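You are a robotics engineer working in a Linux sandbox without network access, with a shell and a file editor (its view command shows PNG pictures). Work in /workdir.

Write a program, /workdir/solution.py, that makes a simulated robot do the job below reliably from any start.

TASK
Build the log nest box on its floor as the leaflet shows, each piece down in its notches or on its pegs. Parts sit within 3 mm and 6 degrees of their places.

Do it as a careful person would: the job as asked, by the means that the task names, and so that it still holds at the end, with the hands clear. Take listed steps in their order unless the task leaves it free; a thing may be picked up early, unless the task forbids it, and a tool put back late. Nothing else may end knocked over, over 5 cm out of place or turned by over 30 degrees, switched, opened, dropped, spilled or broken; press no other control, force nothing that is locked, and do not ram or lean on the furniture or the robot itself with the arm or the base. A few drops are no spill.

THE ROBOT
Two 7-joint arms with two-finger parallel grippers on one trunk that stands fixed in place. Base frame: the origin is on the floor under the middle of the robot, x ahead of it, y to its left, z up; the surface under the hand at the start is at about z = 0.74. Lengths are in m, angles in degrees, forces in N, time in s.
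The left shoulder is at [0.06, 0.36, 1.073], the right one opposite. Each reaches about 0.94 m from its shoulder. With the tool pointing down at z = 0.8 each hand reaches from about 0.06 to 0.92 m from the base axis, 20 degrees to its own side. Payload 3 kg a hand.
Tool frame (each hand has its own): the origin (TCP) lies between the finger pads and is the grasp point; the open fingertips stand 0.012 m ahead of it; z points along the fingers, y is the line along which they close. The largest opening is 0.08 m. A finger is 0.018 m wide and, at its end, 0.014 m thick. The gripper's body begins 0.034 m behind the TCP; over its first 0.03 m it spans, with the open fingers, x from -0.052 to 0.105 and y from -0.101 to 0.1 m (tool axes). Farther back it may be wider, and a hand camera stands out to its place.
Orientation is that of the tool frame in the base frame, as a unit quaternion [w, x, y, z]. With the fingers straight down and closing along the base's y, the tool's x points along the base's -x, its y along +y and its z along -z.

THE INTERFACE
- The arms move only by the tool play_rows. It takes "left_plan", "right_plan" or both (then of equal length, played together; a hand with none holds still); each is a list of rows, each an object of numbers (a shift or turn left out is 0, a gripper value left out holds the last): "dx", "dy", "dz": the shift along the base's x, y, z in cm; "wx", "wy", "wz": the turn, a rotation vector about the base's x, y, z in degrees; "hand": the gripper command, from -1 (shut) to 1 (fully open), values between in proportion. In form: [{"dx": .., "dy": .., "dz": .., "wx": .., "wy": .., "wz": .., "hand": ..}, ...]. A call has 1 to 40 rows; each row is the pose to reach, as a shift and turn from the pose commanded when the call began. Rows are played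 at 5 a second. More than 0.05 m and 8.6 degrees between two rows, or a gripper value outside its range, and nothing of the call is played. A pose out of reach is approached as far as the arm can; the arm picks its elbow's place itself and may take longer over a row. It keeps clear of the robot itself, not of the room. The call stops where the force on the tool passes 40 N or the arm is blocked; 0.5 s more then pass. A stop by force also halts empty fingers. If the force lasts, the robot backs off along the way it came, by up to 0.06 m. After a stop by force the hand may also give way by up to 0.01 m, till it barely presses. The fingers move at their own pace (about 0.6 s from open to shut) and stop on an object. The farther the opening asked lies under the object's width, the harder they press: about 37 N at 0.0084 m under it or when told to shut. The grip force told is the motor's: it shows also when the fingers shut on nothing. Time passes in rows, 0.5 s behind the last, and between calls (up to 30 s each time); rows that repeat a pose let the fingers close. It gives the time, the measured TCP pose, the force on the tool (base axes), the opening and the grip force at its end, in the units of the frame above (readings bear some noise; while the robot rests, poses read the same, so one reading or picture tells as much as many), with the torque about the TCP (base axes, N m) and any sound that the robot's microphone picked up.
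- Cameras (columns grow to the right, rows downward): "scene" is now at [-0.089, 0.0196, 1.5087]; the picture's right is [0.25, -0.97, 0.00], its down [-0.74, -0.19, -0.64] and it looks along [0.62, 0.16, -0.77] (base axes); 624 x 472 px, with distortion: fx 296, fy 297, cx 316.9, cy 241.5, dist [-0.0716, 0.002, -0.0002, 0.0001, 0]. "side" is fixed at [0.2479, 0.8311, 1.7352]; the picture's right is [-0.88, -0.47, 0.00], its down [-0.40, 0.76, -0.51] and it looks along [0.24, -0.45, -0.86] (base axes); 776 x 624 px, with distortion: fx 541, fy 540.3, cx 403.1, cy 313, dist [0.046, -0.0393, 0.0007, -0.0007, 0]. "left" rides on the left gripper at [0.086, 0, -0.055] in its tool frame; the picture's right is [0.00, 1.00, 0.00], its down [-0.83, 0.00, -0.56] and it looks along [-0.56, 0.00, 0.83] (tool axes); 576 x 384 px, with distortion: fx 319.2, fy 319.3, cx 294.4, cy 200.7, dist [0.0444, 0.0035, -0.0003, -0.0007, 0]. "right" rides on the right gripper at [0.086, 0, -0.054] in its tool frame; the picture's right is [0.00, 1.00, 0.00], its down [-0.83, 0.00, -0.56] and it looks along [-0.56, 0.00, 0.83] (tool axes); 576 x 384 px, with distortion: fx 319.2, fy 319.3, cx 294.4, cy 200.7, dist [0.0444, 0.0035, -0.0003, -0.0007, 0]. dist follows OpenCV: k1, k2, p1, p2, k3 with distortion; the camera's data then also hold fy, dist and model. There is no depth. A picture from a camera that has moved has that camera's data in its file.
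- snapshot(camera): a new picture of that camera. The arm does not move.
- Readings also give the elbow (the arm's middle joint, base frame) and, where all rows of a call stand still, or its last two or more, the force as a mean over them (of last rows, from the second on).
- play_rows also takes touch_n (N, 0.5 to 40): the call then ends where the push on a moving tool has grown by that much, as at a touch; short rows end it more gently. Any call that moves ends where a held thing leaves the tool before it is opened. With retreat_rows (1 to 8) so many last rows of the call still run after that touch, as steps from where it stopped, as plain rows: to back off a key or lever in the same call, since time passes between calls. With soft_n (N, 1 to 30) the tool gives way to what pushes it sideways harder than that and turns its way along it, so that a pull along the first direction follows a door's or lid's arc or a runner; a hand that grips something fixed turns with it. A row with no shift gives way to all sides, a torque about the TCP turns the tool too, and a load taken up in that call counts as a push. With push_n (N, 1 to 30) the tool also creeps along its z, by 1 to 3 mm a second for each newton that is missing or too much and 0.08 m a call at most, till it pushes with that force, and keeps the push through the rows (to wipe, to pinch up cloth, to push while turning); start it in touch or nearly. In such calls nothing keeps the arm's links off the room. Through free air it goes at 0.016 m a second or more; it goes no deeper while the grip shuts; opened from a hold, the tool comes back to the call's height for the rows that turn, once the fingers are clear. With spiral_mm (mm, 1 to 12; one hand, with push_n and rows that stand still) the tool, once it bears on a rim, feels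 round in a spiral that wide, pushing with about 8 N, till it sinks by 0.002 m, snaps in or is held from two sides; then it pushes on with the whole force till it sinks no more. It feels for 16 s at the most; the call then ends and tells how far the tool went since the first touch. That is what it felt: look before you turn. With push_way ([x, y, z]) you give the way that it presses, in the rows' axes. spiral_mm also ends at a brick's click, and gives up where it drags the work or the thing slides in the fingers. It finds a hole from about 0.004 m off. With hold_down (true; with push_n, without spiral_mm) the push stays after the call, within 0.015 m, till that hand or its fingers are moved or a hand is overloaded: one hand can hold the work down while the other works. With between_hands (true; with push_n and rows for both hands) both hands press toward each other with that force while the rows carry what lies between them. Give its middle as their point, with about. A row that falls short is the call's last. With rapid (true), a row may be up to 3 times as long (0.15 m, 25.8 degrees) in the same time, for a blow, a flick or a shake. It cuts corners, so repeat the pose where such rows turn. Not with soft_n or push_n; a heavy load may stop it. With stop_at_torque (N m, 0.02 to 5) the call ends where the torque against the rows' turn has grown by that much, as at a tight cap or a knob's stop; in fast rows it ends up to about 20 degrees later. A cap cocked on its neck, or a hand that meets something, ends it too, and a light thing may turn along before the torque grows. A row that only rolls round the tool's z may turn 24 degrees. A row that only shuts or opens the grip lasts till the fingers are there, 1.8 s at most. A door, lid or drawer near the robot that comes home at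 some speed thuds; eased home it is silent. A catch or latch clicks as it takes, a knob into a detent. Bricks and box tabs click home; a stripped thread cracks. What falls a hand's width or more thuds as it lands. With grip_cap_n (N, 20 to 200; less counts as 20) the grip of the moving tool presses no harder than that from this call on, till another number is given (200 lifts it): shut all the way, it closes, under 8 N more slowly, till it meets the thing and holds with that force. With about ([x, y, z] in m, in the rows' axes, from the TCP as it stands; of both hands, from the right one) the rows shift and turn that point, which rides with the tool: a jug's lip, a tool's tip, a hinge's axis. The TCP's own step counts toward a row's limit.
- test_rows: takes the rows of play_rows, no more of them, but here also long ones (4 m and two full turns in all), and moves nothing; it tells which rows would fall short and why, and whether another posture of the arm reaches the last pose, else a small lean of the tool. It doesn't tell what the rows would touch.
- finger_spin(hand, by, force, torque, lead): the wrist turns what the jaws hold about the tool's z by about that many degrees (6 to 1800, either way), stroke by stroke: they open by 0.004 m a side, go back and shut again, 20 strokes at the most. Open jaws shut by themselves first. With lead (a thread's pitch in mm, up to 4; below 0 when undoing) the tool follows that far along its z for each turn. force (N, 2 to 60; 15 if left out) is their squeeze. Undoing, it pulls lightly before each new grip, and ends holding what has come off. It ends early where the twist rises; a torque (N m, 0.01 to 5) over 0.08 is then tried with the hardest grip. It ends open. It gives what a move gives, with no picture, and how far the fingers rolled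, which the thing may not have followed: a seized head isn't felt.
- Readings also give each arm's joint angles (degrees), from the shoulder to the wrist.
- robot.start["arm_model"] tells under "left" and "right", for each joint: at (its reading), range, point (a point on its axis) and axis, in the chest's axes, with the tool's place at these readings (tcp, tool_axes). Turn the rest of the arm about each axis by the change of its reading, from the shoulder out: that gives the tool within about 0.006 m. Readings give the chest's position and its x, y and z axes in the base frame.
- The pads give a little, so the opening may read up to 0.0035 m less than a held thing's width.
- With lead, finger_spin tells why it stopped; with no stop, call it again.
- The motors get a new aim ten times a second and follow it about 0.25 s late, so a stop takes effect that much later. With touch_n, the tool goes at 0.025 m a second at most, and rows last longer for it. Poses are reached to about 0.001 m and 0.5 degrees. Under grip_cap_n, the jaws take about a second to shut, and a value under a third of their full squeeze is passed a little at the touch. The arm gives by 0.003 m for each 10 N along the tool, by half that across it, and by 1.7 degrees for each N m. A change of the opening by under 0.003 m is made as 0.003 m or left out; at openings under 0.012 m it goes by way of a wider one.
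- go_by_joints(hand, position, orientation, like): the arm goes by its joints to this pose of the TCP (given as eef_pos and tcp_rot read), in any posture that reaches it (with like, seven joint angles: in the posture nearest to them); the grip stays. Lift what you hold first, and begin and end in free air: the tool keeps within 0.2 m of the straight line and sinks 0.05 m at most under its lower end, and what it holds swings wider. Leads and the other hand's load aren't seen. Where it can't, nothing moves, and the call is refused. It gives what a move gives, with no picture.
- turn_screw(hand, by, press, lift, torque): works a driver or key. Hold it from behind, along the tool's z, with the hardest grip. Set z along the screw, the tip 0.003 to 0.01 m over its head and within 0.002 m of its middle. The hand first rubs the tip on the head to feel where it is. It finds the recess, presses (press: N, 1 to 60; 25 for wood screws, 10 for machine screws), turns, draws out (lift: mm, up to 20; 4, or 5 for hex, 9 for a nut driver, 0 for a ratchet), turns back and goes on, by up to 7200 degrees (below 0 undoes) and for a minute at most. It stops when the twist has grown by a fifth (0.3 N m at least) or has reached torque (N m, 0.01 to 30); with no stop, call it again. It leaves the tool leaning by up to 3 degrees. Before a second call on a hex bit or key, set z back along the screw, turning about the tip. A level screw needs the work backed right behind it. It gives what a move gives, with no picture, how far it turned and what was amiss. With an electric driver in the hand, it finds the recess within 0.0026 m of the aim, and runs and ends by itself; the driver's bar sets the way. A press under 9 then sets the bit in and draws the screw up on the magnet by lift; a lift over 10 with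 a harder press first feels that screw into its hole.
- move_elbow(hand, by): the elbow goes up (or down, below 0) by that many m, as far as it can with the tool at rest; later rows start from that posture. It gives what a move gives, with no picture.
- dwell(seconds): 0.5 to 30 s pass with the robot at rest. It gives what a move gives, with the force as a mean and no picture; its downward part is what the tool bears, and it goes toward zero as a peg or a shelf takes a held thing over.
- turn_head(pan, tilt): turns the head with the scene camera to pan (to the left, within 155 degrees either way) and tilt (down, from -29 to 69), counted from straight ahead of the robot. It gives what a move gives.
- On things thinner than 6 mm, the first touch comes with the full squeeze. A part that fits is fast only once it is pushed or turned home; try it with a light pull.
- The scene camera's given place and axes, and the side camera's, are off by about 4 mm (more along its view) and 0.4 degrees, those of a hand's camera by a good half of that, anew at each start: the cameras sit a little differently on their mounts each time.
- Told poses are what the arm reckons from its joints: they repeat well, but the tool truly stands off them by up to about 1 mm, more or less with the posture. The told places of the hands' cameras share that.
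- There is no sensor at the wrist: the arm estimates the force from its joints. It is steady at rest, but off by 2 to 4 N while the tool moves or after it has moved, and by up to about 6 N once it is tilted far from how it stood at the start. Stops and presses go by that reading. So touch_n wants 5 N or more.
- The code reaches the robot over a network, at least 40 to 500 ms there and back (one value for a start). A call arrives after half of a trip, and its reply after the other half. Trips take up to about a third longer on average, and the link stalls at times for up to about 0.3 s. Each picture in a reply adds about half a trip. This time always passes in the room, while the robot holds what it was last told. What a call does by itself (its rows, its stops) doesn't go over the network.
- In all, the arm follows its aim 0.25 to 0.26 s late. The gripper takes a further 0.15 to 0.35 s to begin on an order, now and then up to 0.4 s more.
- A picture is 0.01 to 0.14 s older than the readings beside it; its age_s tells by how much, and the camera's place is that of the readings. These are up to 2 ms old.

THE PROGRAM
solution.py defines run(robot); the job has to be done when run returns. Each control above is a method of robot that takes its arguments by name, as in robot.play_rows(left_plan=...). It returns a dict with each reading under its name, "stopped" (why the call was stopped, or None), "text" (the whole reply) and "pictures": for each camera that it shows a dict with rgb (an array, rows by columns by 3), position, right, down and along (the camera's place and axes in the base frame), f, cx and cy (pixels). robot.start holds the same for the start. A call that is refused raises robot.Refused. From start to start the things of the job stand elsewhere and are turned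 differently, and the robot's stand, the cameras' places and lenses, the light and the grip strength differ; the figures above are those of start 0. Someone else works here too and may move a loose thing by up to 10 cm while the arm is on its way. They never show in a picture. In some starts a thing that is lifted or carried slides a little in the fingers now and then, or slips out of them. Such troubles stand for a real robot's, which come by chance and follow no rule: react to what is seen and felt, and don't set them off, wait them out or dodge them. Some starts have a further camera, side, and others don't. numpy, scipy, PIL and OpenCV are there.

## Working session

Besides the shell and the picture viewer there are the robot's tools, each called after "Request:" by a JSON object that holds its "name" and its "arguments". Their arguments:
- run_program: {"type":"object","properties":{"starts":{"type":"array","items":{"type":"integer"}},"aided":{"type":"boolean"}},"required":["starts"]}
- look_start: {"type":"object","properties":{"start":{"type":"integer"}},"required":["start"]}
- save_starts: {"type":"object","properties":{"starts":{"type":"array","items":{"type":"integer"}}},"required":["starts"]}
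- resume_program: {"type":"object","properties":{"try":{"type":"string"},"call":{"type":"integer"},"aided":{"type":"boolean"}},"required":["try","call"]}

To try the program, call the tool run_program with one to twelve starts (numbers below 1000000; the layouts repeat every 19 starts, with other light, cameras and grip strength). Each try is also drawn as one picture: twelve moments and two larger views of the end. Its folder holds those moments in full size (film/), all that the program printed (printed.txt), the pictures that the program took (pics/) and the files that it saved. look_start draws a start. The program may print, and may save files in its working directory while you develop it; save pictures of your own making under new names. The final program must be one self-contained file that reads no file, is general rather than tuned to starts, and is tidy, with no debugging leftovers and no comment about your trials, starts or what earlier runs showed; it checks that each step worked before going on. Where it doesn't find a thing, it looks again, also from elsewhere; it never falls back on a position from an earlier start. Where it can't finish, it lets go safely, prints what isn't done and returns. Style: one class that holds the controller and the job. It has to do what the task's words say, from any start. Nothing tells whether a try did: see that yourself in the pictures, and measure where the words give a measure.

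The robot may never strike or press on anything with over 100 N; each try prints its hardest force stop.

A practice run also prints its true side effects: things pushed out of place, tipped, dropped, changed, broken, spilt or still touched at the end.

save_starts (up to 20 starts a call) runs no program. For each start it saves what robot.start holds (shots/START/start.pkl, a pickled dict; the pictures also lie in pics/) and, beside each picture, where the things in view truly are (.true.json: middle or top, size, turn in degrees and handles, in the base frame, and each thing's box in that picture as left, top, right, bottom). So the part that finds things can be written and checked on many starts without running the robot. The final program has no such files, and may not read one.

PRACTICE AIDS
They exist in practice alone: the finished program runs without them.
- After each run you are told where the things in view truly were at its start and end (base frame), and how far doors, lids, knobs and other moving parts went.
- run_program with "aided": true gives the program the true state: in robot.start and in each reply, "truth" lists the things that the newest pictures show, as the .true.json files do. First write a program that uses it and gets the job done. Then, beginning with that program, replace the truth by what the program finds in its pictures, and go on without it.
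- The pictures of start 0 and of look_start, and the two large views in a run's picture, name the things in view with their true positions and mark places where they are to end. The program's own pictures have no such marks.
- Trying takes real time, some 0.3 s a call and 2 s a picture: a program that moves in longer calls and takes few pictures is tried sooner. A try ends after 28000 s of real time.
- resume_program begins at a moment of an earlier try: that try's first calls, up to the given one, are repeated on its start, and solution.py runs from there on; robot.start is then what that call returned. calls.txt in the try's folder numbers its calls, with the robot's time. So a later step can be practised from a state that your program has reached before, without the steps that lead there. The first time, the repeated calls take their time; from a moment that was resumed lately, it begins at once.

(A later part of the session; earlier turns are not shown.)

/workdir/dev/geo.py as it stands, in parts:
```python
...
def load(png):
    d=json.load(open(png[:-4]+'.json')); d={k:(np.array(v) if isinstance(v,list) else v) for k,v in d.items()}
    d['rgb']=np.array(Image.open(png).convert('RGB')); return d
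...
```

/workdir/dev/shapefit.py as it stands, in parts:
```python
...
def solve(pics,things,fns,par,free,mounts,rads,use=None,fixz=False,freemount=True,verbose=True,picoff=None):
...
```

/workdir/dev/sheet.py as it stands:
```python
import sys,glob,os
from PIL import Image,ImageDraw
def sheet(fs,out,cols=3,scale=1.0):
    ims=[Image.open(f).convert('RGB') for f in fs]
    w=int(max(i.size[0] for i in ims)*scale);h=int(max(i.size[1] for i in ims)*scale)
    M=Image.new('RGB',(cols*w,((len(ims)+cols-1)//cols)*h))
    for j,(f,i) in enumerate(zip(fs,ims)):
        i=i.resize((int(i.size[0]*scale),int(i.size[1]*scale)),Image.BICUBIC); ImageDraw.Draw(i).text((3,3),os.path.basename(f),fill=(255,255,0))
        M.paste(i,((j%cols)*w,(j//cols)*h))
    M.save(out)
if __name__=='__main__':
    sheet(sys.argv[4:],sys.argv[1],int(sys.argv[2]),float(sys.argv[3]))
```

View /workdir/v/a.png

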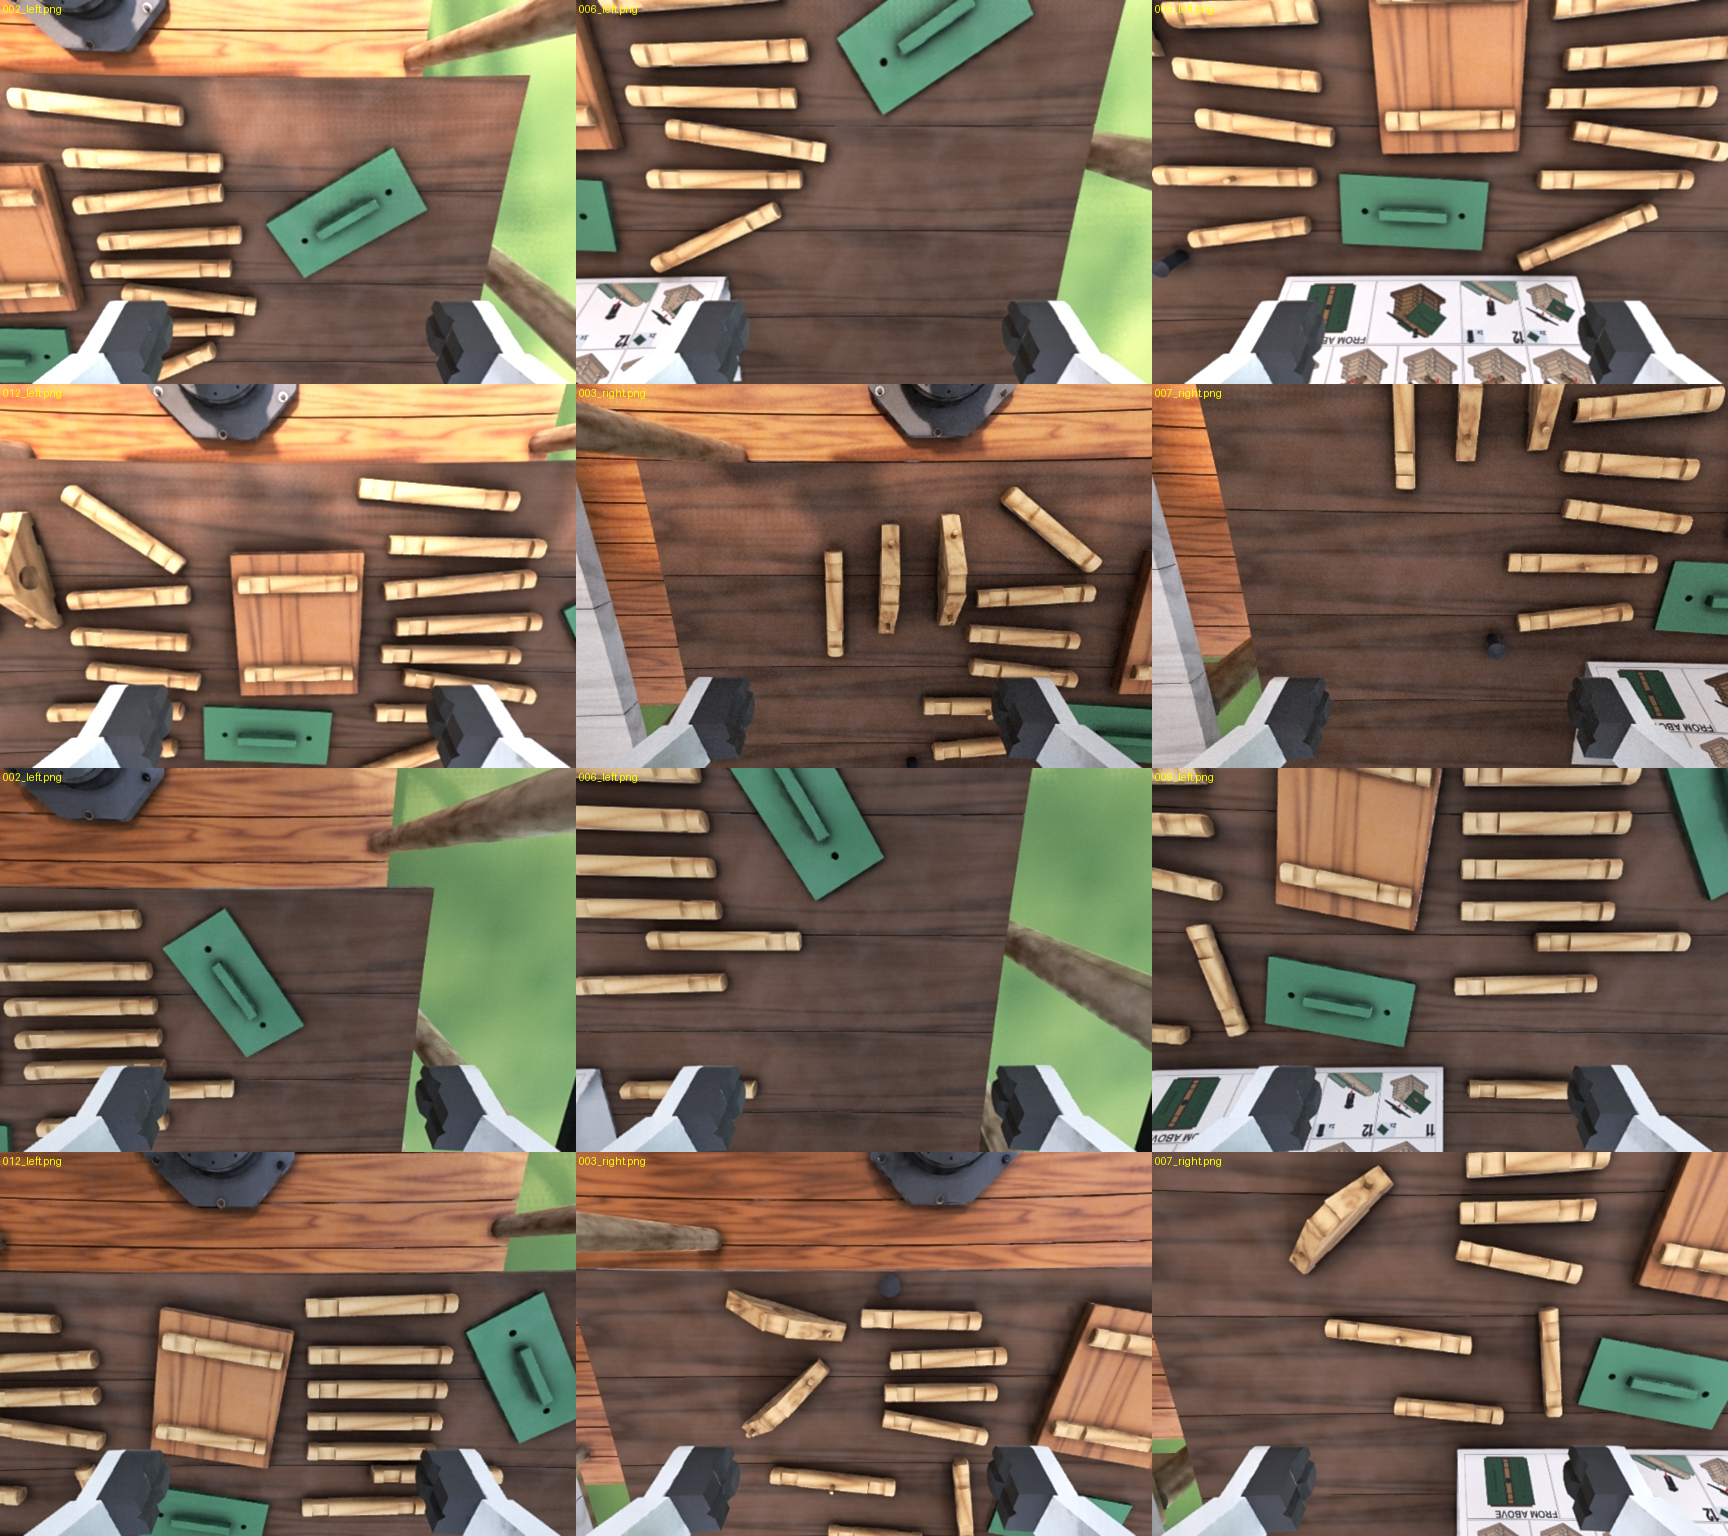

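```bash
cd /workdir; cat runs/005_start0/pics/002_left.json; echo; cat runs/005_start0/calls.txt | head -8; python3 - <<'E'
import pickle,numpy as np
for s in (0,1,2,3):
    d=pickle.load(open(f'shots/{s}/start.pkl','rb'))
    for h in ('left','right'):
        p=d['pictures'][h]; print(s,h,{k:(np.round(v,6).tolist() if k!='rgb' and not isinstance(v,str) else getattr(v,'shape',v)) for k,v in p.items() if k in('rgb','position','right','f','cx','cy','age_s')},d[h+'_eef_pos'],d[h+'_tcp_rot'])
    print(d['chest position'], d['arm_model']['left']['point'][0])
E
python3 dev/sheet.py v/a.png 3 1 runs/006_start0/pics/008_right.png runs/006_start0/pics/035_right.png runs/006_start0/pics/050_left.png runs/006_start0/pics/065_left.png runs/006_start0/pics/044_left.png runs/006_start0/pics/029_right.png
```

```text
{"position": [0.3498, 0.6193, 1.1595], "right": [-0.0006, 1.0, 0.0021], "down": [0.9496, -0.0001, 0.3135], "along": [0.3135, 0.0021, -0.9496], "f": 319.2, "cx": 294.4, "cy": 200.7, "fy": 319.3, "dist": [0.0444, 0.0035, -0.0003, -0.0007, 0], "model": "radial", "age_s": 0.113}
1 3.0 s play_rows
2 3.2 s snapshot
3 3.4 s snapshot
4 5.6 s play_rows
5 5.8 s snapshot
6 6.0 s snapshot
7 9.5 s play_rows
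8 9.6 s snapshot
0 left {'position': [0.4114, 0.1993, 1.0985], 'right': [-0.0001, 1.0, 0.001], 'f': 319.2, 'cx': 294.4, 'cy': 200.7, 'age_s': 0.118, 'rgb': (384, 576, 3)} [0.4976, 0.1999, 1.0438] [-0.001, 0.0, 1.0, 0.0]
0 right {'position': [0.4994, -0.3087, 1.0538], 'right': [-0.0004, 1.0, 0.0002], 'f': 319.2, 'cx': 294.4, 'cy': 200.7, 'age_s': 0.099, 'rgb': (384, 576, 3)} [0.5851, -0.3073, 0.9995] [0.001, 0.0, 1.0, 0.0]
[0.0, -0.0001, 1.073] [0.06, 0.36, 0.0]
1 left {'position': [0.3903, 0.2837, 1.0878], 'right': [-0.0013, 1.0, -0.0015], 'f': 319.2, 'cx': 294.4, 'cy': 200.7, 'age_s': 0.125, 'rgb': (384, 576, 3)} [0.4751, 0.2839, 1.0331] [0.0, 0.0, 1.0, 0.0]
1 right {'position': [0.4367, -0.1318, 1.0514], 'right': [-0.0002, 1.0, -0.0014], 'f': 319.2, 'cx': 294.4, 'cy': 200.7, 'age_s': 0.125, 'rgb': (384, 576, 3)} [0.5211, -0.1322, 0.9964] [0.0, 0.001, 1.0, 0.0]
[0.0001, 0.0001, 1.0729] [0.06, 0.36, 0.0]
2 left {'position': [0.4694, 0.1167, 1.0926], 'right': [0.0002, 1.0, 0.0002], 'f': 319.2, 'cx': 294.4, 'cy': 200.7, 'age_s': 0.121, 'rgb': (384, 576, 3)} [0.5545, 0.1179, 1.038] [0.0, 0.0, 1.0, 0.0]
2 right {'position': [0.3984, -0.2401, 1.0837], 'right': [-0.0002, 1.0, 0.001], 'f': 319.2, 'cx': 294.4, 'cy': 200.7, 'age_s': 0.127, 'rgb': (384, 576, 3)} [0.4828, -0.239, 1.0288] [0.0, 0.0, 1.0, 0.0]
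[-0.0001, 0.0, 1.0732] [0.06, 0.36, 0.0]
3 left {'position': [0.4533, 0.2366, 1.1339], 'right': [-0.0013, 1.0, 0.002], 'f': 319.2, 'cx': 294.4, 'cy': 200.7, 'age_s': 0.034, 'rgb': (384, 576, 3)} [0.5386, 0.2356, 1.0794] [0.0, 0.0, 1.0, 0.0]
3 right {'position': [0.4806, -0.1827, 1.1467], 'right': [-0.0013, 1.0, 0.002], 'f': 319.2, 'cx': 294.4, 'cy': 200.7, 'age_s': 0.021, 'rgb': (384, 576, 3)} [0.5663, -0.1848, 1.0919] [0.0, 0.0, 1.0, 0.0]
[-0.0001, -0.0001, 1.073] [0.06, 0.36, 0.0]
```

View /workdir/v/a.png

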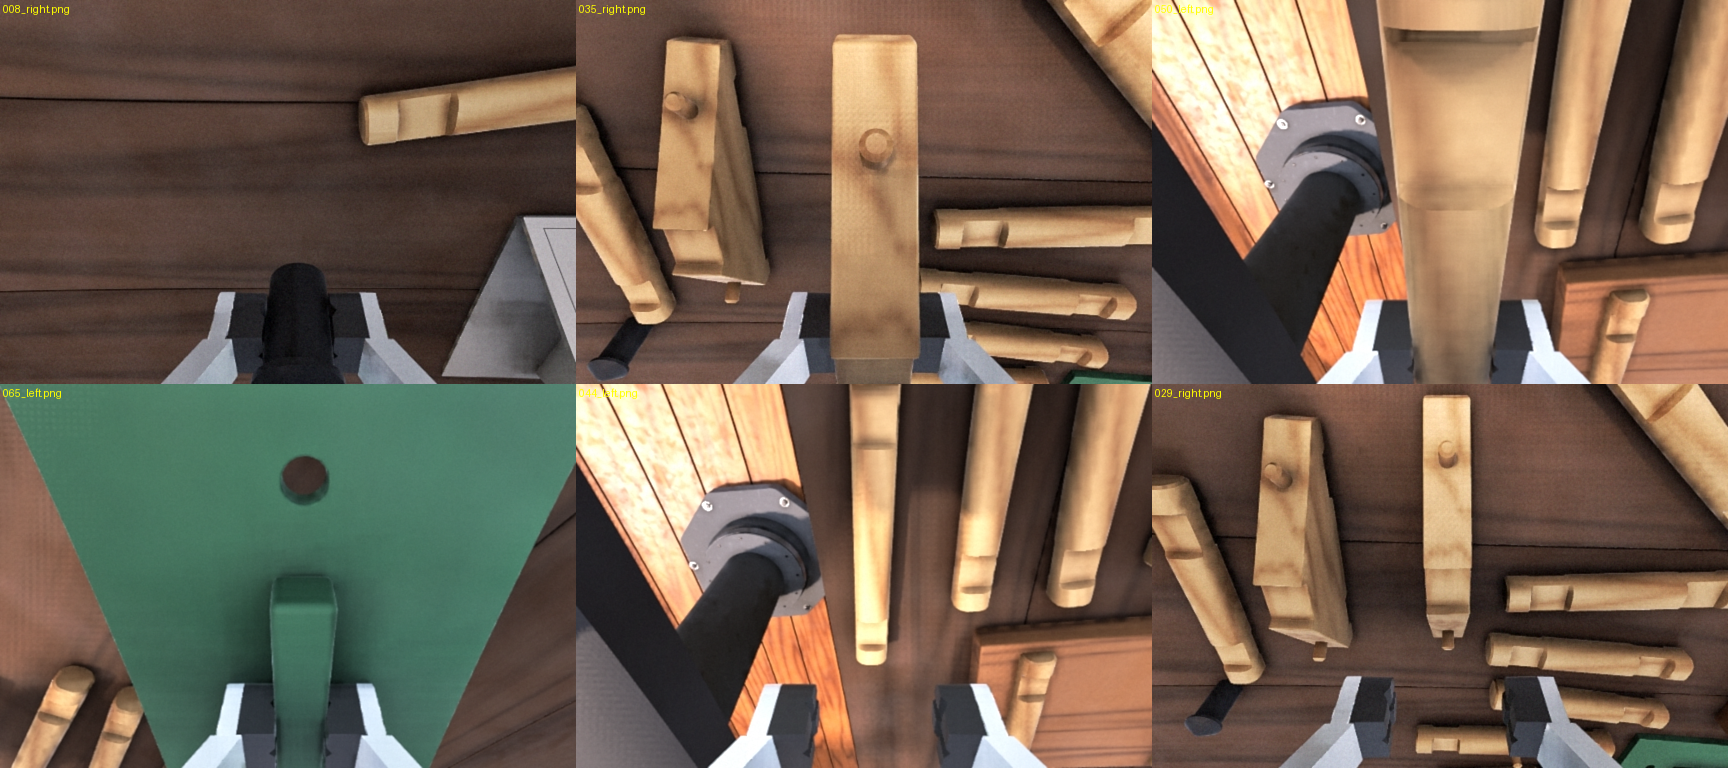

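```bash
mkdir -p /workdir/src; cd /workdir; cat > src/a_shapes.py <<'E'
"""Builds the log nest box of the leaflet with two arms and their hand cameras.

Poses are 4 x 4 matrices in the base frame, in metres; shapes are drawn in millimetres.
"""
from itertools import product
from types import SimpleNamespace as Record

import cv2
import numpy as np
from numpy.linalg import inv, norm
from scipy.ndimage import gaussian_filter1d
from scipy.spatial import ConvexHull
from scipy.spatial.transform import Rotation

MM = 1e-3
TABLE = 0.74
HANDS = ("left", "right")


# ---------------------------------------------------------------- poses

def frame(x=0.0, y=0.0, z=0.0, yaw=0.0, pitch=0.0, roll=0.0):
    pose = np.eye(4)
    pose[:3, :3] = Rotation.from_euler("ZYX", [yaw, pitch, roll], degrees=True).as_matrix()
    pose[:3, 3] = x, y, z
    return pose


def twist(motion):
    """The pose made of a shift and a rotation vector."""
    pose = frame(*motion[:3])
    pose[:3, :3] = Rotation.from_rotvec(motion[3:]).as_matrix()
    return pose


def untwist(pose):
    return np.r_[pose[:3, 3], Rotation.from_matrix(pose[:3, :3]).as_rotvec()]


def apply(pose, points):
    return points @ pose[:3, :3].T + pose[:3, 3]


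def apart(a, b):
    """Distance and angle (degrees) between two poses."""
    motion = untwist(inv(a) @ b)
    return norm(motion[:3]), np.degrees(norm(motion[3:]))


def spread(x, y, z, roll, pitch, yaw):
    """How far a pose may be off along and about its own axes, from mm and degrees."""
    return np.r_[np.multiply([x, y, z], MM), np.radians([roll, pitch, yaw])]


# ---------------------------------------------------------------- shapes

def box(x0, x1, y0, y1, z0, z1):
    return np.array([[[x0, y0, z], [x1, y0, z], [x1, y1, z], [x0, y1, z]] for z in (z0, z1)], float)


def lathe(*profile):
    angle = np.linspace(0, 2 * np.pi, 20, endpoint=False)
    return np.array([np.c_[r * np.cos(angle), r * np.sin(angle), 0 * angle + z] for r, z in profile])


def prism(section, half_depth):
    """An outline in x and z, drawn out along y."""
    return np.array([[(x, y, z) for x, z in section] for y in (-half_depth, half_depth)], float)


def peg(height):
    return lathe((3.75, 0), (3.75, height - 1.3), (2.5, height))


def log_body(length, notch, half=False):
    """Rings of a notched log along x, and the convex solids that fill it."""
    z = np.array([0, 3, 5.5, 7.5, 9, 10, 10.6, 10.9, 11])
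    y = (11 ** 3 - z ** 3) ** (1 / 3)
    y, z = np.r_[y, -y[-2::-1]], np.r_[z, z[-2::-1]]
    if not half:
        y, z = np.r_[y, -y[1:-1]], np.r_[z, -z[1:-1]]
    cut = np.clip(z, -5.5, 5.5)
    flare, flat = abs(z - cut) * 2 / 5.5, 0 * z
    end = [(notch - 11.35 - flare, y, z), (notch - 11.35 + flat, y, cut), (notch + 11.35 + flat, y, cut),
           (notch + 11.35 + flare, y, z), (length / 2 - 1.5 + flat, y, z), (length / 2 + flat, 0.86 * y, 0.86 * z)]
    end = np.transpose(end, (0, 2, 1))
    rings = np.concatenate([end[::-1] * [-1, 1, 1], end])
    coarse = rings[:, ::2]
    return rings, [coarse[[0, 2]], coarse[[3, 8]], coarse[[5, 6]], coarse[[9, 11]]]


def edge_samples(rings, step):
    """Points on the edges of a lofted body: place, direction and the normals of the two faces."""
    after = np.roll(rings, -1, axis=1)
    caps = [np.broadcast_to(np.cross(a, b).sum(0), rings[:1].shape)
            for a, b in ((after[0], rings[0]), (rings[-1], after[-1]))]
    faces = np.concatenate([caps[0], np.cross(after[:-1] - rings[1:], after[1:] - rings[:-1]), caps[1]])
    faces *= np.sign(caps[1][0, 0] @ (rings[-1] - rings[0]).mean(0))
    faces /= norm(faces, axis=2, keepdims=True) + 1e-9
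    pairs = ((rings, rings[:-1]), (after, rings[1:]), (faces[:-1], faces[1:-1]),
             (faces[1:], np.roll(faces[1:-1], 1, axis=1)))
    start, end, one, other = (np.vstack([a.reshape(-1, 3), b.reshape(-1, 3)]) for a, b in pairs)
    length = norm(end - start, axis=1)
    real = (length > 1e-3) & (norm(one, axis=1) * norm(other, axis=1) > 0.5) & ((one * other).sum(1) < 0.99999)
    count = np.ceil(length / step).astype(int) * real
    i = np.repeat(np.arange(len(count)), count)
    share = (np.arange(len(i)) - (count.cumsum() - count)[i] + 0.5) / count[i]
    along = (end - start)[i]
    return (start[i] + along * share[:, None]) * MM, along / count[i, None] * MM, one[i], other[i]


def make_shape(bodies, solids, step=2.5):
    points, pieces, one, other = map(np.vstack, zip(*(edge_samples(rings, step) for rings in bodies)))
    low, high = points.min(0), points.max(0)
    hulls = [box(*np.c_[low, high].ravel() / MM), *solids]
    planes = [np.unique(ConvexHull(s.reshape(-1, 3) * MM).equations.round(7), axis=0) for s in hulls]
    _, sparse = np.unique(np.round(points / (2 * step * MM)), axis=0, return_index=True)
    return Record(points=points, pieces=pieces, normals=(one, other), sharp=(one * other).sum(1) < 0.8,
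                  low=low, high=high, bounds=planes[0], solids=planes[1:], cloud=points[sparse])


def make_shapes():
    long, long_solids = log_body(188, 66)
    short, short_solids = log_body(152, 48)
    spike = peg(14) + [0, 0, 11]

    board = box(-105, 105, -85, 85, 0, 20)
    sill, sill_solids = log_body(152, 48, half=True)
    sills = [[s[..., [1, 0, 2]] + [x, 0, 20] for x in (-66, 66)] for s in (sill, *sill_solids)]

    side = [(34.4, 0), (36.65, 5.5), (59.35, 5.5), (61.6, 0), (76, 0), (76, 12.7), (13.3, 61.6), (12.2, 61.6), (11.4, 56)]
    gable = prism(side + [(-x, z) for x, z in side[::-1]], 11)
    slope, pin = gable[:, [1, 2, 5, 6, 8]], apply(frame(52.7, 0, 30.8, pitch=38), peg(12.3))
    pins = [pin, pin * [-1, 1, 1]]

    panel = [box(-98, 98, -50, 50, 0, 6), box(-45, 45, -7, 7, 6, 19.5)]
    holes = [lathe((4.9, 0), (4.9, 6)) + [x, 0, 0] for x in (-66, 66)]
    chimney = lathe((10, 0), (10, 34), (12.5, 34.1), (12.5, 36), (0.3, 43.5))
    stand = prism([(0, 0), (122, 262), (140, 0)], 195)
    return {
        "floor": make_shape([board, *sills[0]], [board, *sum(sills[1:], [])]),
        "long log": make_shape([long], long_solids),
        "short log": make_shape([short], short_solids),
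        "ridge": make_shape([long, spike], [*long_solids, spike]),
        "gable": make_shape([gable, *pins], [gable[:, [0, 8, 9, 17]], slope, slope * [-1, 1, 1], *pins]),
        "roof": make_shape(panel + holes, panel),
        "chimney": make_shape([chimney], [chimney[:2], chimney[2:]], step=1.5),
        "leaflet": make_shape([stand], [stand], step=5),
    }


SHAPES = make_shapes()


def make_part(kind, pose):
    return Record(kind=kind, shape=SHAPES[kind], pose=pose)


def resting(kind, x, y, yaw):
    """The pose of a part that stands upright on the table."""
    return frame(x, y, TABLE - SHAPES[kind].low[2], yaw)
E
cat > src/b_vision.py <<'E'


# ---------------------------------------------------------------- fitting shapes to pictures

def make_view(picture, hand, tool, width):
    """A hand camera's picture with its lens, its told place and the pixels that the fingers leave free."""
    told = np.eye(4)
    told[:3] = np.transpose([picture[key] for key in ("right", "down", "along", "position")])
    told = twist(untwist(told))
    view = Record(hand=hand, told=told, pose=told, rgb=np.asarray(picture["rgb"]),
                  focal=np.array([picture["f"], picture.get("fy", picture["f"])]),
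                  centre=np.array([picture["cx"], picture["cy"]]), dist=picture.get("dist", np.zeros(5)))
    view.light = (view.rgb / np.float32(255)) ** 1.5
    view.free = np.ones(view.rgb.shape[:2], np.uint8)
    gap = width / MM / 2
    for side, (thick, top, tip) in product((-1, 1), ((20, -8, 14), (36, -36, -6))):
        finger = box(-13, 13, side * (gap - 2), side * (gap + thick), top, tip).reshape(-1, 3) * MM
        corners = project(view, apply(tool, finger)).astype(np.int32)
        cv2.fillConvexPoly(view.free, cv2.convexHull(corners), 0)
    return view


def project(view, points):
    """Pixels of points; what lies behind the camera or far aside lands outside the picture."""
    local = apply(inv(view.pose), points)
    x, y = (np.clip(local[..., i] / np.maximum(local[..., 2], 1e-6), -1.5, 1.5) for i in (0, 1))
    k1, k2, p1, p2, k3 = view.dist
    r = x * x + y * y
    gain = 1 + r * (k1 + r * (k2 + r * k3))
    bent = [x * gain + 2 * p1 * x * y + p2 * (r + 2 * x * x), y * gain + 2 * p2 * x * y + p1 * (r + 2 * y * y)]
    return np.stack(bent, -1) * view.focal + view.centre


def sample(image, pixels, outside=None):
    mode = cv2.BORDER_REPLICATE if outside is None else cv2.BORDER_CONSTANT
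    return cv2.remap(image, pixels.astype(np.float32), None, cv2.INTER_LINEAR, borderMode=mode, borderValue=outside)


def pierces(planes, eye, points):
    """Whether the lines from the eye to the points pass through a convex solid."""
    near, far = (p @ planes[:, :3].T + planes[:, 3] + 0.2 * MM for p in (points, eye))
    with np.errstate(divide="ignore", invalid="ignore"):
        cross = near / (near - far)
    enter = np.where(near > 0, np.where(far <= 0, cross, np.inf), 0).max(1)
    leave = np.where(far > 0, np.where(near <= 0, cross, -np.inf), 1).min(1)
    return enter < leave


def in_sight(view, points, scene):
    """Indices of the points that lie in the picture, hidden by neither a finger nor a part of the scene."""
    pixels = project(view, points)
    i = np.flatnonzero(((pixels > 4) & (pixels < np.subtract(view.free.shape[::-1], 5))).all(1))
    i = i[view.free[pixels[i, 1].astype(int), pixels[i, 0].astype(int)] > 0]
    for part in scene:
        into = inv(part.pose)
        eye, local = apply(into, view.pose[:3, 3]), apply(into, points[i])
        near = np.flatnonzero(pierces(part.shape.bounds, eye, local))
        if len(near):
            i = np.delete(i, near[np.any([pierces(s, eye, local[near]) for s in part.shape.solids], 0)])
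    return i


def outline(view, part, scene):
    """Indices of the part's edge samples that should show as edges in the picture."""
    shape = part.shape
    sight = apply(inv(part.pose), view.pose[:3, 3]) - shape.points
    one, other = ((normals * sight).sum(1) > 0 for normals in shape.normals)
    i = np.flatnonzero((one != other) | (one & shape.sharp))
    return i[in_sight(view, apply(part.pose, shape.points[i]), [part] + [p for p in scene if p is not part])]


def find_edges(view, points, pieces, radius):
    """Looks across each projected edge piece for the picture's edge."""
    pixels = project(view, points)
    along = project(view, points + pieces / 2) - project(view, points - pieces / 2)
    length = norm(along, axis=1) + 1e-9
    along /= length[:, None]
    across = along[:, ::-1] * [1, -1]
    steps = np.arange(-radius - 2, radius + 2.1, 0.5)
    lines = pixels[:, None] + across[:, None] * steps[:, None]
    profile = sum(sample(view.light, lines + k * along[:, None]) for k in (-1, 0, 1)) / 3
    slope = 2 * norm(gaussian_filter1d(profile, 1.4, axis=1, order=1), axis=2)
    peaks = (slope >= np.roll(slope, 1, 1)) & (slope > np.roll(slope, -1, 1)) & (abs(steps) <= radius)
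    best = np.clip((peaks * slope * np.exp(-(steps / radius) ** 2)).argmax(1), 1, len(steps) - 2)
    row = np.arange(len(points))
    before, peak, after = (slope[row, best + k] for k in (-1, 0, 1))
    offset = steps[best] + 0.25 * np.clip((before - after) / np.minimum(before - 2 * peak + after, -1e-9), -1, 1)
    contrast = peak / (profile[row, best].mean(1) + 0.08) * peaks.any(1)
    gradient = np.stack([((project(view, points + d) - pixels) * across).sum(1) for d in np.eye(3) * 1e-5], 1) / 1e-5
    return Record(offset=offset, strength=np.clip((contrast - 0.03) / 0.12, 0, 1),
                  share=np.minimum(length / 4, 1), gradient=gradient)


def leverage(pose, points, gradient):
    """How the edge offsets change when the points move with a twist of that pose."""
    local = gradient @ pose[:3, :3]
    return np.c_[local, np.cross(apply(inv(pose), points), local)]


def fit(views, bodies, scene, radii, mounts=None):
    """Moves bodies till their edges lie on those in the pictures, searching within ever smaller radii (pixels).

    A body is a list of parts that move as one, with the spread of its first part's pose.
    Given the cameras' mounts, it corrects these too.
    """
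    spreads = [s for _, s in bodies]
    moved = np.zeros((len(bodies), 6))
    if mounts:
        spreads += [spread(3, 3, 3, 0.3, 0.3, 0.3)] * len(HANDS) + [spread(0.3, 0.3, 0.3, 0.03, 0.03, 0.03)] * len(views)
        moved = np.vstack([moved, [untwist(mounts[hand]) for hand in HANDS], np.zeros((len(views), 6))])
    trust = 1 / np.concatenate(spreads) ** 2
    for turn, radius in enumerate(radii):
        if turn % 3 == 0:
            shown = [[[(part, outline(view, part, scene)) for part in parts] for parts, _ in bodies] for view in views]
        blocks = []
        for (v, view), (b, (parts, _)) in product(enumerate(views), enumerate(bodies)):
            points = np.vstack([apply(p.pose, p.shape.points[i]) for p, i in shown[v][b]])
            if len(points) < 8:
                continue
            edges = find_edges(view, points, np.vstack([p.shape.pieces[i] @ p.pose[:3, :3].T for p, i in shown[v][b]]), radius)
            slots, effect = [b], leverage(parts[0].pose, points, edges.gradient)
            if mounts:
                slots += [len(bodies) + HANDS.index(view.hand), len(bodies) + len(HANDS) + v]
                effect = np.hstack([effect, np.tile(-leverage(view.pose, points, edges.gradient), 2)])
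            blocks.append((np.add.outer(np.multiply(slots, 6), range(6)).ravel(), effect, edges))
        step = np.zeros(moved.size)
        for power in (0, 1, 1, 2, 2, 2):
            matrix, pull = np.diag(trust), -trust * moved.ravel()
            for columns, effect, edges in blocks:
                miss = (edges.offset - effect @ step[columns]) / max(0.5, radius / 4)
                weighted = effect.T * edges.strength * edges.share / (1 + miss ** 2) ** power / max(1, radius / 3) ** 2
                matrix[np.ix_(columns, columns)] += weighted @ effect
                pull[columns] += weighted @ edges.offset
            step = np.linalg.solve(matrix, pull)
        moved += step.reshape(-1, 6)
        for (parts, _), motion in zip(bodies, step.reshape(-1, 6)):
            shift = parts[0].pose @ twist(motion) @ inv(parts[0].pose)
            for part in parts:
                part.pose = shift @ part.pose
        if mounts:
            mounts.update(zip(HANDS, map(twist, moved[len(bodies):])))
            for view, drift in zip(views, moved[-len(views):]):
                view.pose = view.told @ mounts[view.hand] @ twist(drift)


def agreement(views, part, scene, among=None):
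    """The share of the part's visible edges (or of some among them) that the pictures bear out, and their amount."""
    found = total = 0.0
    for view in views:
        i = outline(view, part, scene)
        i = i if among is None else i[among[i]]
        if len(i):
            edges = find_edges(view, apply(part.pose, part.shape.points[i]), part.shape.pieces[i] @ part.pose[:3, :3].T, 2)
            found += (edges.share * edges.strength * (abs(edges.offset) < 1.3)).sum()
            total += edges.share.sum()
    return found / max(total, 1.0), total


# ---------------------------------------------------------------- finding parts on the table

CELL = 2 * MM
GRID = np.stack(np.meshgrid(np.arange(0.12, 1.1, CELL), np.arange(-0.7, 1.08, CELL), indexing="ij"), -1)


def grid_at(height):
    return np.dstack([GRID, np.full(GRID.shape[:2], TABLE + height * MM)])


def ramp(values, zero, one):
    return np.clip((values - zero) / (one - zero), 0, 1)


def colours(view):
    """How much each pixel looks like wood, roof, chimney, paper and bare table, judged against the table's colour."""
    tone = np.log(cv2.GaussianBlur(view.rgb.astype(np.float32), (0, 0), 0.7) + 8)
    middle = project(view, grid_at(0)[70:400:4, 130:750:4])
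    spots = sample(tone, middle)[sample(view.free, middle, 0) > 0]
    tone -= np.median(spots[spots[:, 1] < np.percentile(spots[:, 1], 60)], axis=0)
    bright, red, blue = tone[..., 1], tone[..., 0] - tone[..., 1], tone[..., 2] - tone[..., 1]
    return {
        "wood": ramp(bright - 2 * blue, 0.4, 0.8) * ramp(red, -0.45, -0.3) * ramp(blue, 0.14, 0.06),
        "green": ramp(red, -0.3, -0.5) * ramp(blue, -0.3, -0.15),
        "black": ramp(blue - red, 0.15, 0.35) * ramp(bright, 0.6, 0.3) * ramp(red, -0.6, -0.45),
        "paper": cv2.morphologyEx(ramp(bright, 0.5, 0.8) * ramp(blue, -0.02, 0.08), cv2.MORPH_CLOSE, np.ones((7, 7))),
        "bare": ramp(np.hypot(red, blue), 0.22, 0.14) * ramp(bright, 0.8, 0.6),
    }


def plan_of(views, colour, height):
    """A map of that colour on the level at that height (mm), from all views, the steep ones counting most."""
    points = grid_at(height)
    total, weights = np.zeros(GRID.shape[:2], np.float32), np.full(GRID.shape[:2], 1e-6, np.float32)
    for view in views:
        pixels, sight = project(view, points), view.pose[:3, 3] - points
        weight = sample(view.free, pixels, 0) * (sight[..., 2] / norm(sight, axis=2)) ** 8
        total += weight * sample(view.colours[colour], pixels)
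        weights += weight
    return total / weights


def stencil(half_length, half_width, yaw):
    """A filter that answers to a filled rectangle (mm) with an empty surround."""
    reach = int((np.hypot(half_length, half_width) + 10) * MM / CELL)
    x, y = np.mgrid[-reach:reach + 1, -reach:reach + 1] * CELL / MM
    c, s = np.cos(np.radians(yaw)), np.sin(np.radians(yaw))
    u, v = abs(c * x + s * y) - half_length, abs(c * y - s * x) - half_width
    zones = (np.maximum(u, v) < -1, (abs(v - 6) < 3) & (u < 0), (abs(u - 6) < 3) & (v < 0))
    return sum(weight * zone / zone.sum() for weight, zone in zip((1, -0.5, -0.5), zones)).astype(np.float32)


# kind: colour, and sections as (height, half length, half width, weight)
SECTIONS = {
    "floor": ("wood", [(15, 105, 85, 1)]),
    "long log": ("wood", [(13, 94, 11, 1)]),
    "short log": ("wood", [(13, 76, 11, 1)]),
    "gable": ("wood", [(13, 76, 11, 0.5), (44, 38, 11, 0.7)]),
    "roof": ("green", [(6, 98, 50, 1)]),
    "chimney": ("black", [(13, 8, 8, 0.5), (36, 10, 10, 0.5)]),
}


def candidates(views, kind, plans):
    """Likely upright parts of that kind, with their scores."""
    colour, sections = SECTIONS[kind]
    for height, *_ in sections:
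        if (colour, height) not in plans:
            plans[colour, height] = plan_of(views, colour, height)
    best, yaws = np.zeros(GRID.shape[:2], np.float32), np.zeros(GRID.shape[:2])
    for yaw in range(0, 180, 180 if kind == "chimney" else 3):
        score = sum(weight * cv2.filter2D(plans[colour, height], -1, stencil(length, width, yaw))
                    for height, length, width, weight in sections)
        yaws[score > best] = yaw
        best = np.maximum(best, score)
    peaks = np.argwhere((best > 0.35) & (best == cv2.dilate(best, np.ones((15, 15)))))
    return [(best[i, j], make_part(kind, resting(kind, *GRID[i, j], yaws[i, j]))) for i, j in peaks]
E
cat > dev/kit.py <<'E'
import sys,glob,json,pickle,time,os
import numpy as np, cv2
from PIL import Image
sys.path.insert(0,'/workdir/dev')
from geo import load
G={'__name__':'nb'}
for f in sorted(glob.glob('/workdir/src/[a-y]_*.py')): exec(compile(open(f).read(),f,'exec'),G)
globals().update({k:v for k,v in G.items() if not k.startswith('__')})
CAMT=np.eye(4); CAMT[:3,:3]=np.array([[0,1,0],[-.829,0,-.559],[-.559,0,.829]]).T; CAMT[:3,3]=[.086,0,-.055]
def loadview(png,width=0.08):
    d=load(png); T=np.eye(4); T[:3]=np.transpose([d[k] for k in('right','down','along','position')])
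    return make_view(d,'left' if 'left' in png else 'right',T@inv(CAMT),width)
COL={'floor':(255,0,255),'long log':(0,255,255),'short log':(0,0,255),'gable':(255,0,0),'ridge':(0,255,0),'roof':(255,255,0),'chimney':(255,255,255),'leaflet':(255,0,255)}
def overlay(view,parts,k=2,scene=None):
    im=cv2.resize(view.rgb,None,fx=k,fy=k,interpolation=cv2.INTER_CUBIC)
    for p in parts:
        i=outline(view,p,scene or parts)
        for u in project(view,apply(p.pose,p.shape.points[i])): cv2.circle(im,tuple(np.round(((u+.5)*k-.5)*8).astype(int)),6,COL[p.kind],-1,cv2.LINE_AA,3)
    return im
def tile(ims,cols,out,scale=1):
    ims=list(ims)
    while len(ims)%cols: ims.append(0*ims[0])
    M=np.vstack([np.hstack(ims[i:i+cols]) for i in range(0,len(ims),cols)])
    Image.fromarray(cv2.resize(M,None,fx=scale,fy=scale,interpolation=cv2.INTER_AREA)).save(out)
def yawof(T): return np.degrees(np.arctan2(T[1,0],T[0,0]))
def desc(p): return '%s %.1f %.1f %.1f y%.1f'%(p.kind,*(p.pose[:3,3]*1e3),yawof(p.pose))
E
cat > dev/t1.py <<'E'
from kit import *
ims=[]
for s in map(int,sys.argv[1:]):
    views=[loadview(f) for f in sorted(glob.glob(f'runs/005_start{s}/pics/*.png')) if '000_' not in f]
    t=time.time()
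    for v in views: v.colours=colours(v)
    plans={}
    C=sorted([c for k in SECTIONS for c in candidates(views,k,plans)],key=lambda c:-c[0]); print(s,time.time()-t,len(C))
    im=(np.dstack([plans['wood',13],plans['green',6],plans['black',13]])*255).astype(np.uint8).copy()
    im=np.maximum(im,(plan_of(views,'bare',0)*60).astype(np.uint8)[...,None]);im=np.maximum(im,(plan_of(views,'paper',3)*160).astype(np.uint8)[...,None])
    for n,(sc,p) in enumerate(C):
        u=((p.pose[:2,3]-GRID[0,0])/CELL)[::-1].astype(int); 
        cv2.putText(im,'%s%d'%(p.kind[0],sc*100),(u[0]+{'l':-45,'s':-15,'g':15}.get(p.kind[0],0),u[1]+4),0,0.35,(255,255,255) if p.kind[0]!='g' else (0,255,255),1)
    ims.append(im)
tile(ims,2,'v/a.png')
E
PYTHONPATH=dev python3 dev/t1.py 0 5 2 3
```

```text
Traceback (most recent call last):
  File "/workdir/dev/t1.py", line 1, in <module>
    from kit import *
  File "/workdir/dev/kit.py", line 2, in <module>
    import numpy as np, cv2
ModuleNotFoundError: No module named 'cv2'
```

View /workdir/v/a.png

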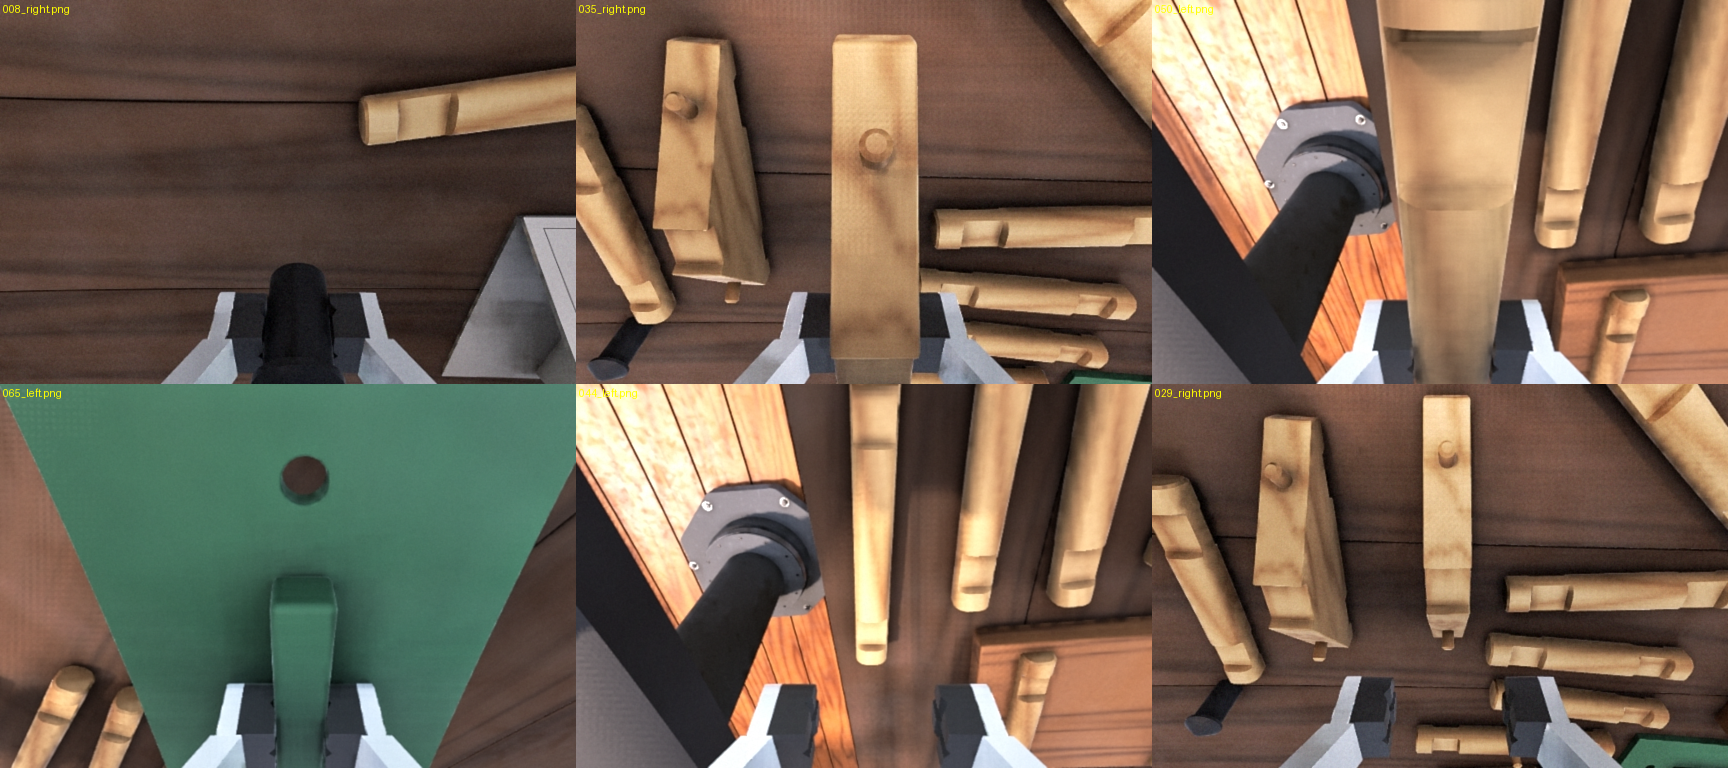

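```bash
cd /workdir; python3 dev/t1.py 0 5 2 3
```

```text
0 8.40413522720337 363
5 8.314701557159424 405
2 8.397749423980713 361
3 8.561842203140259 405
```

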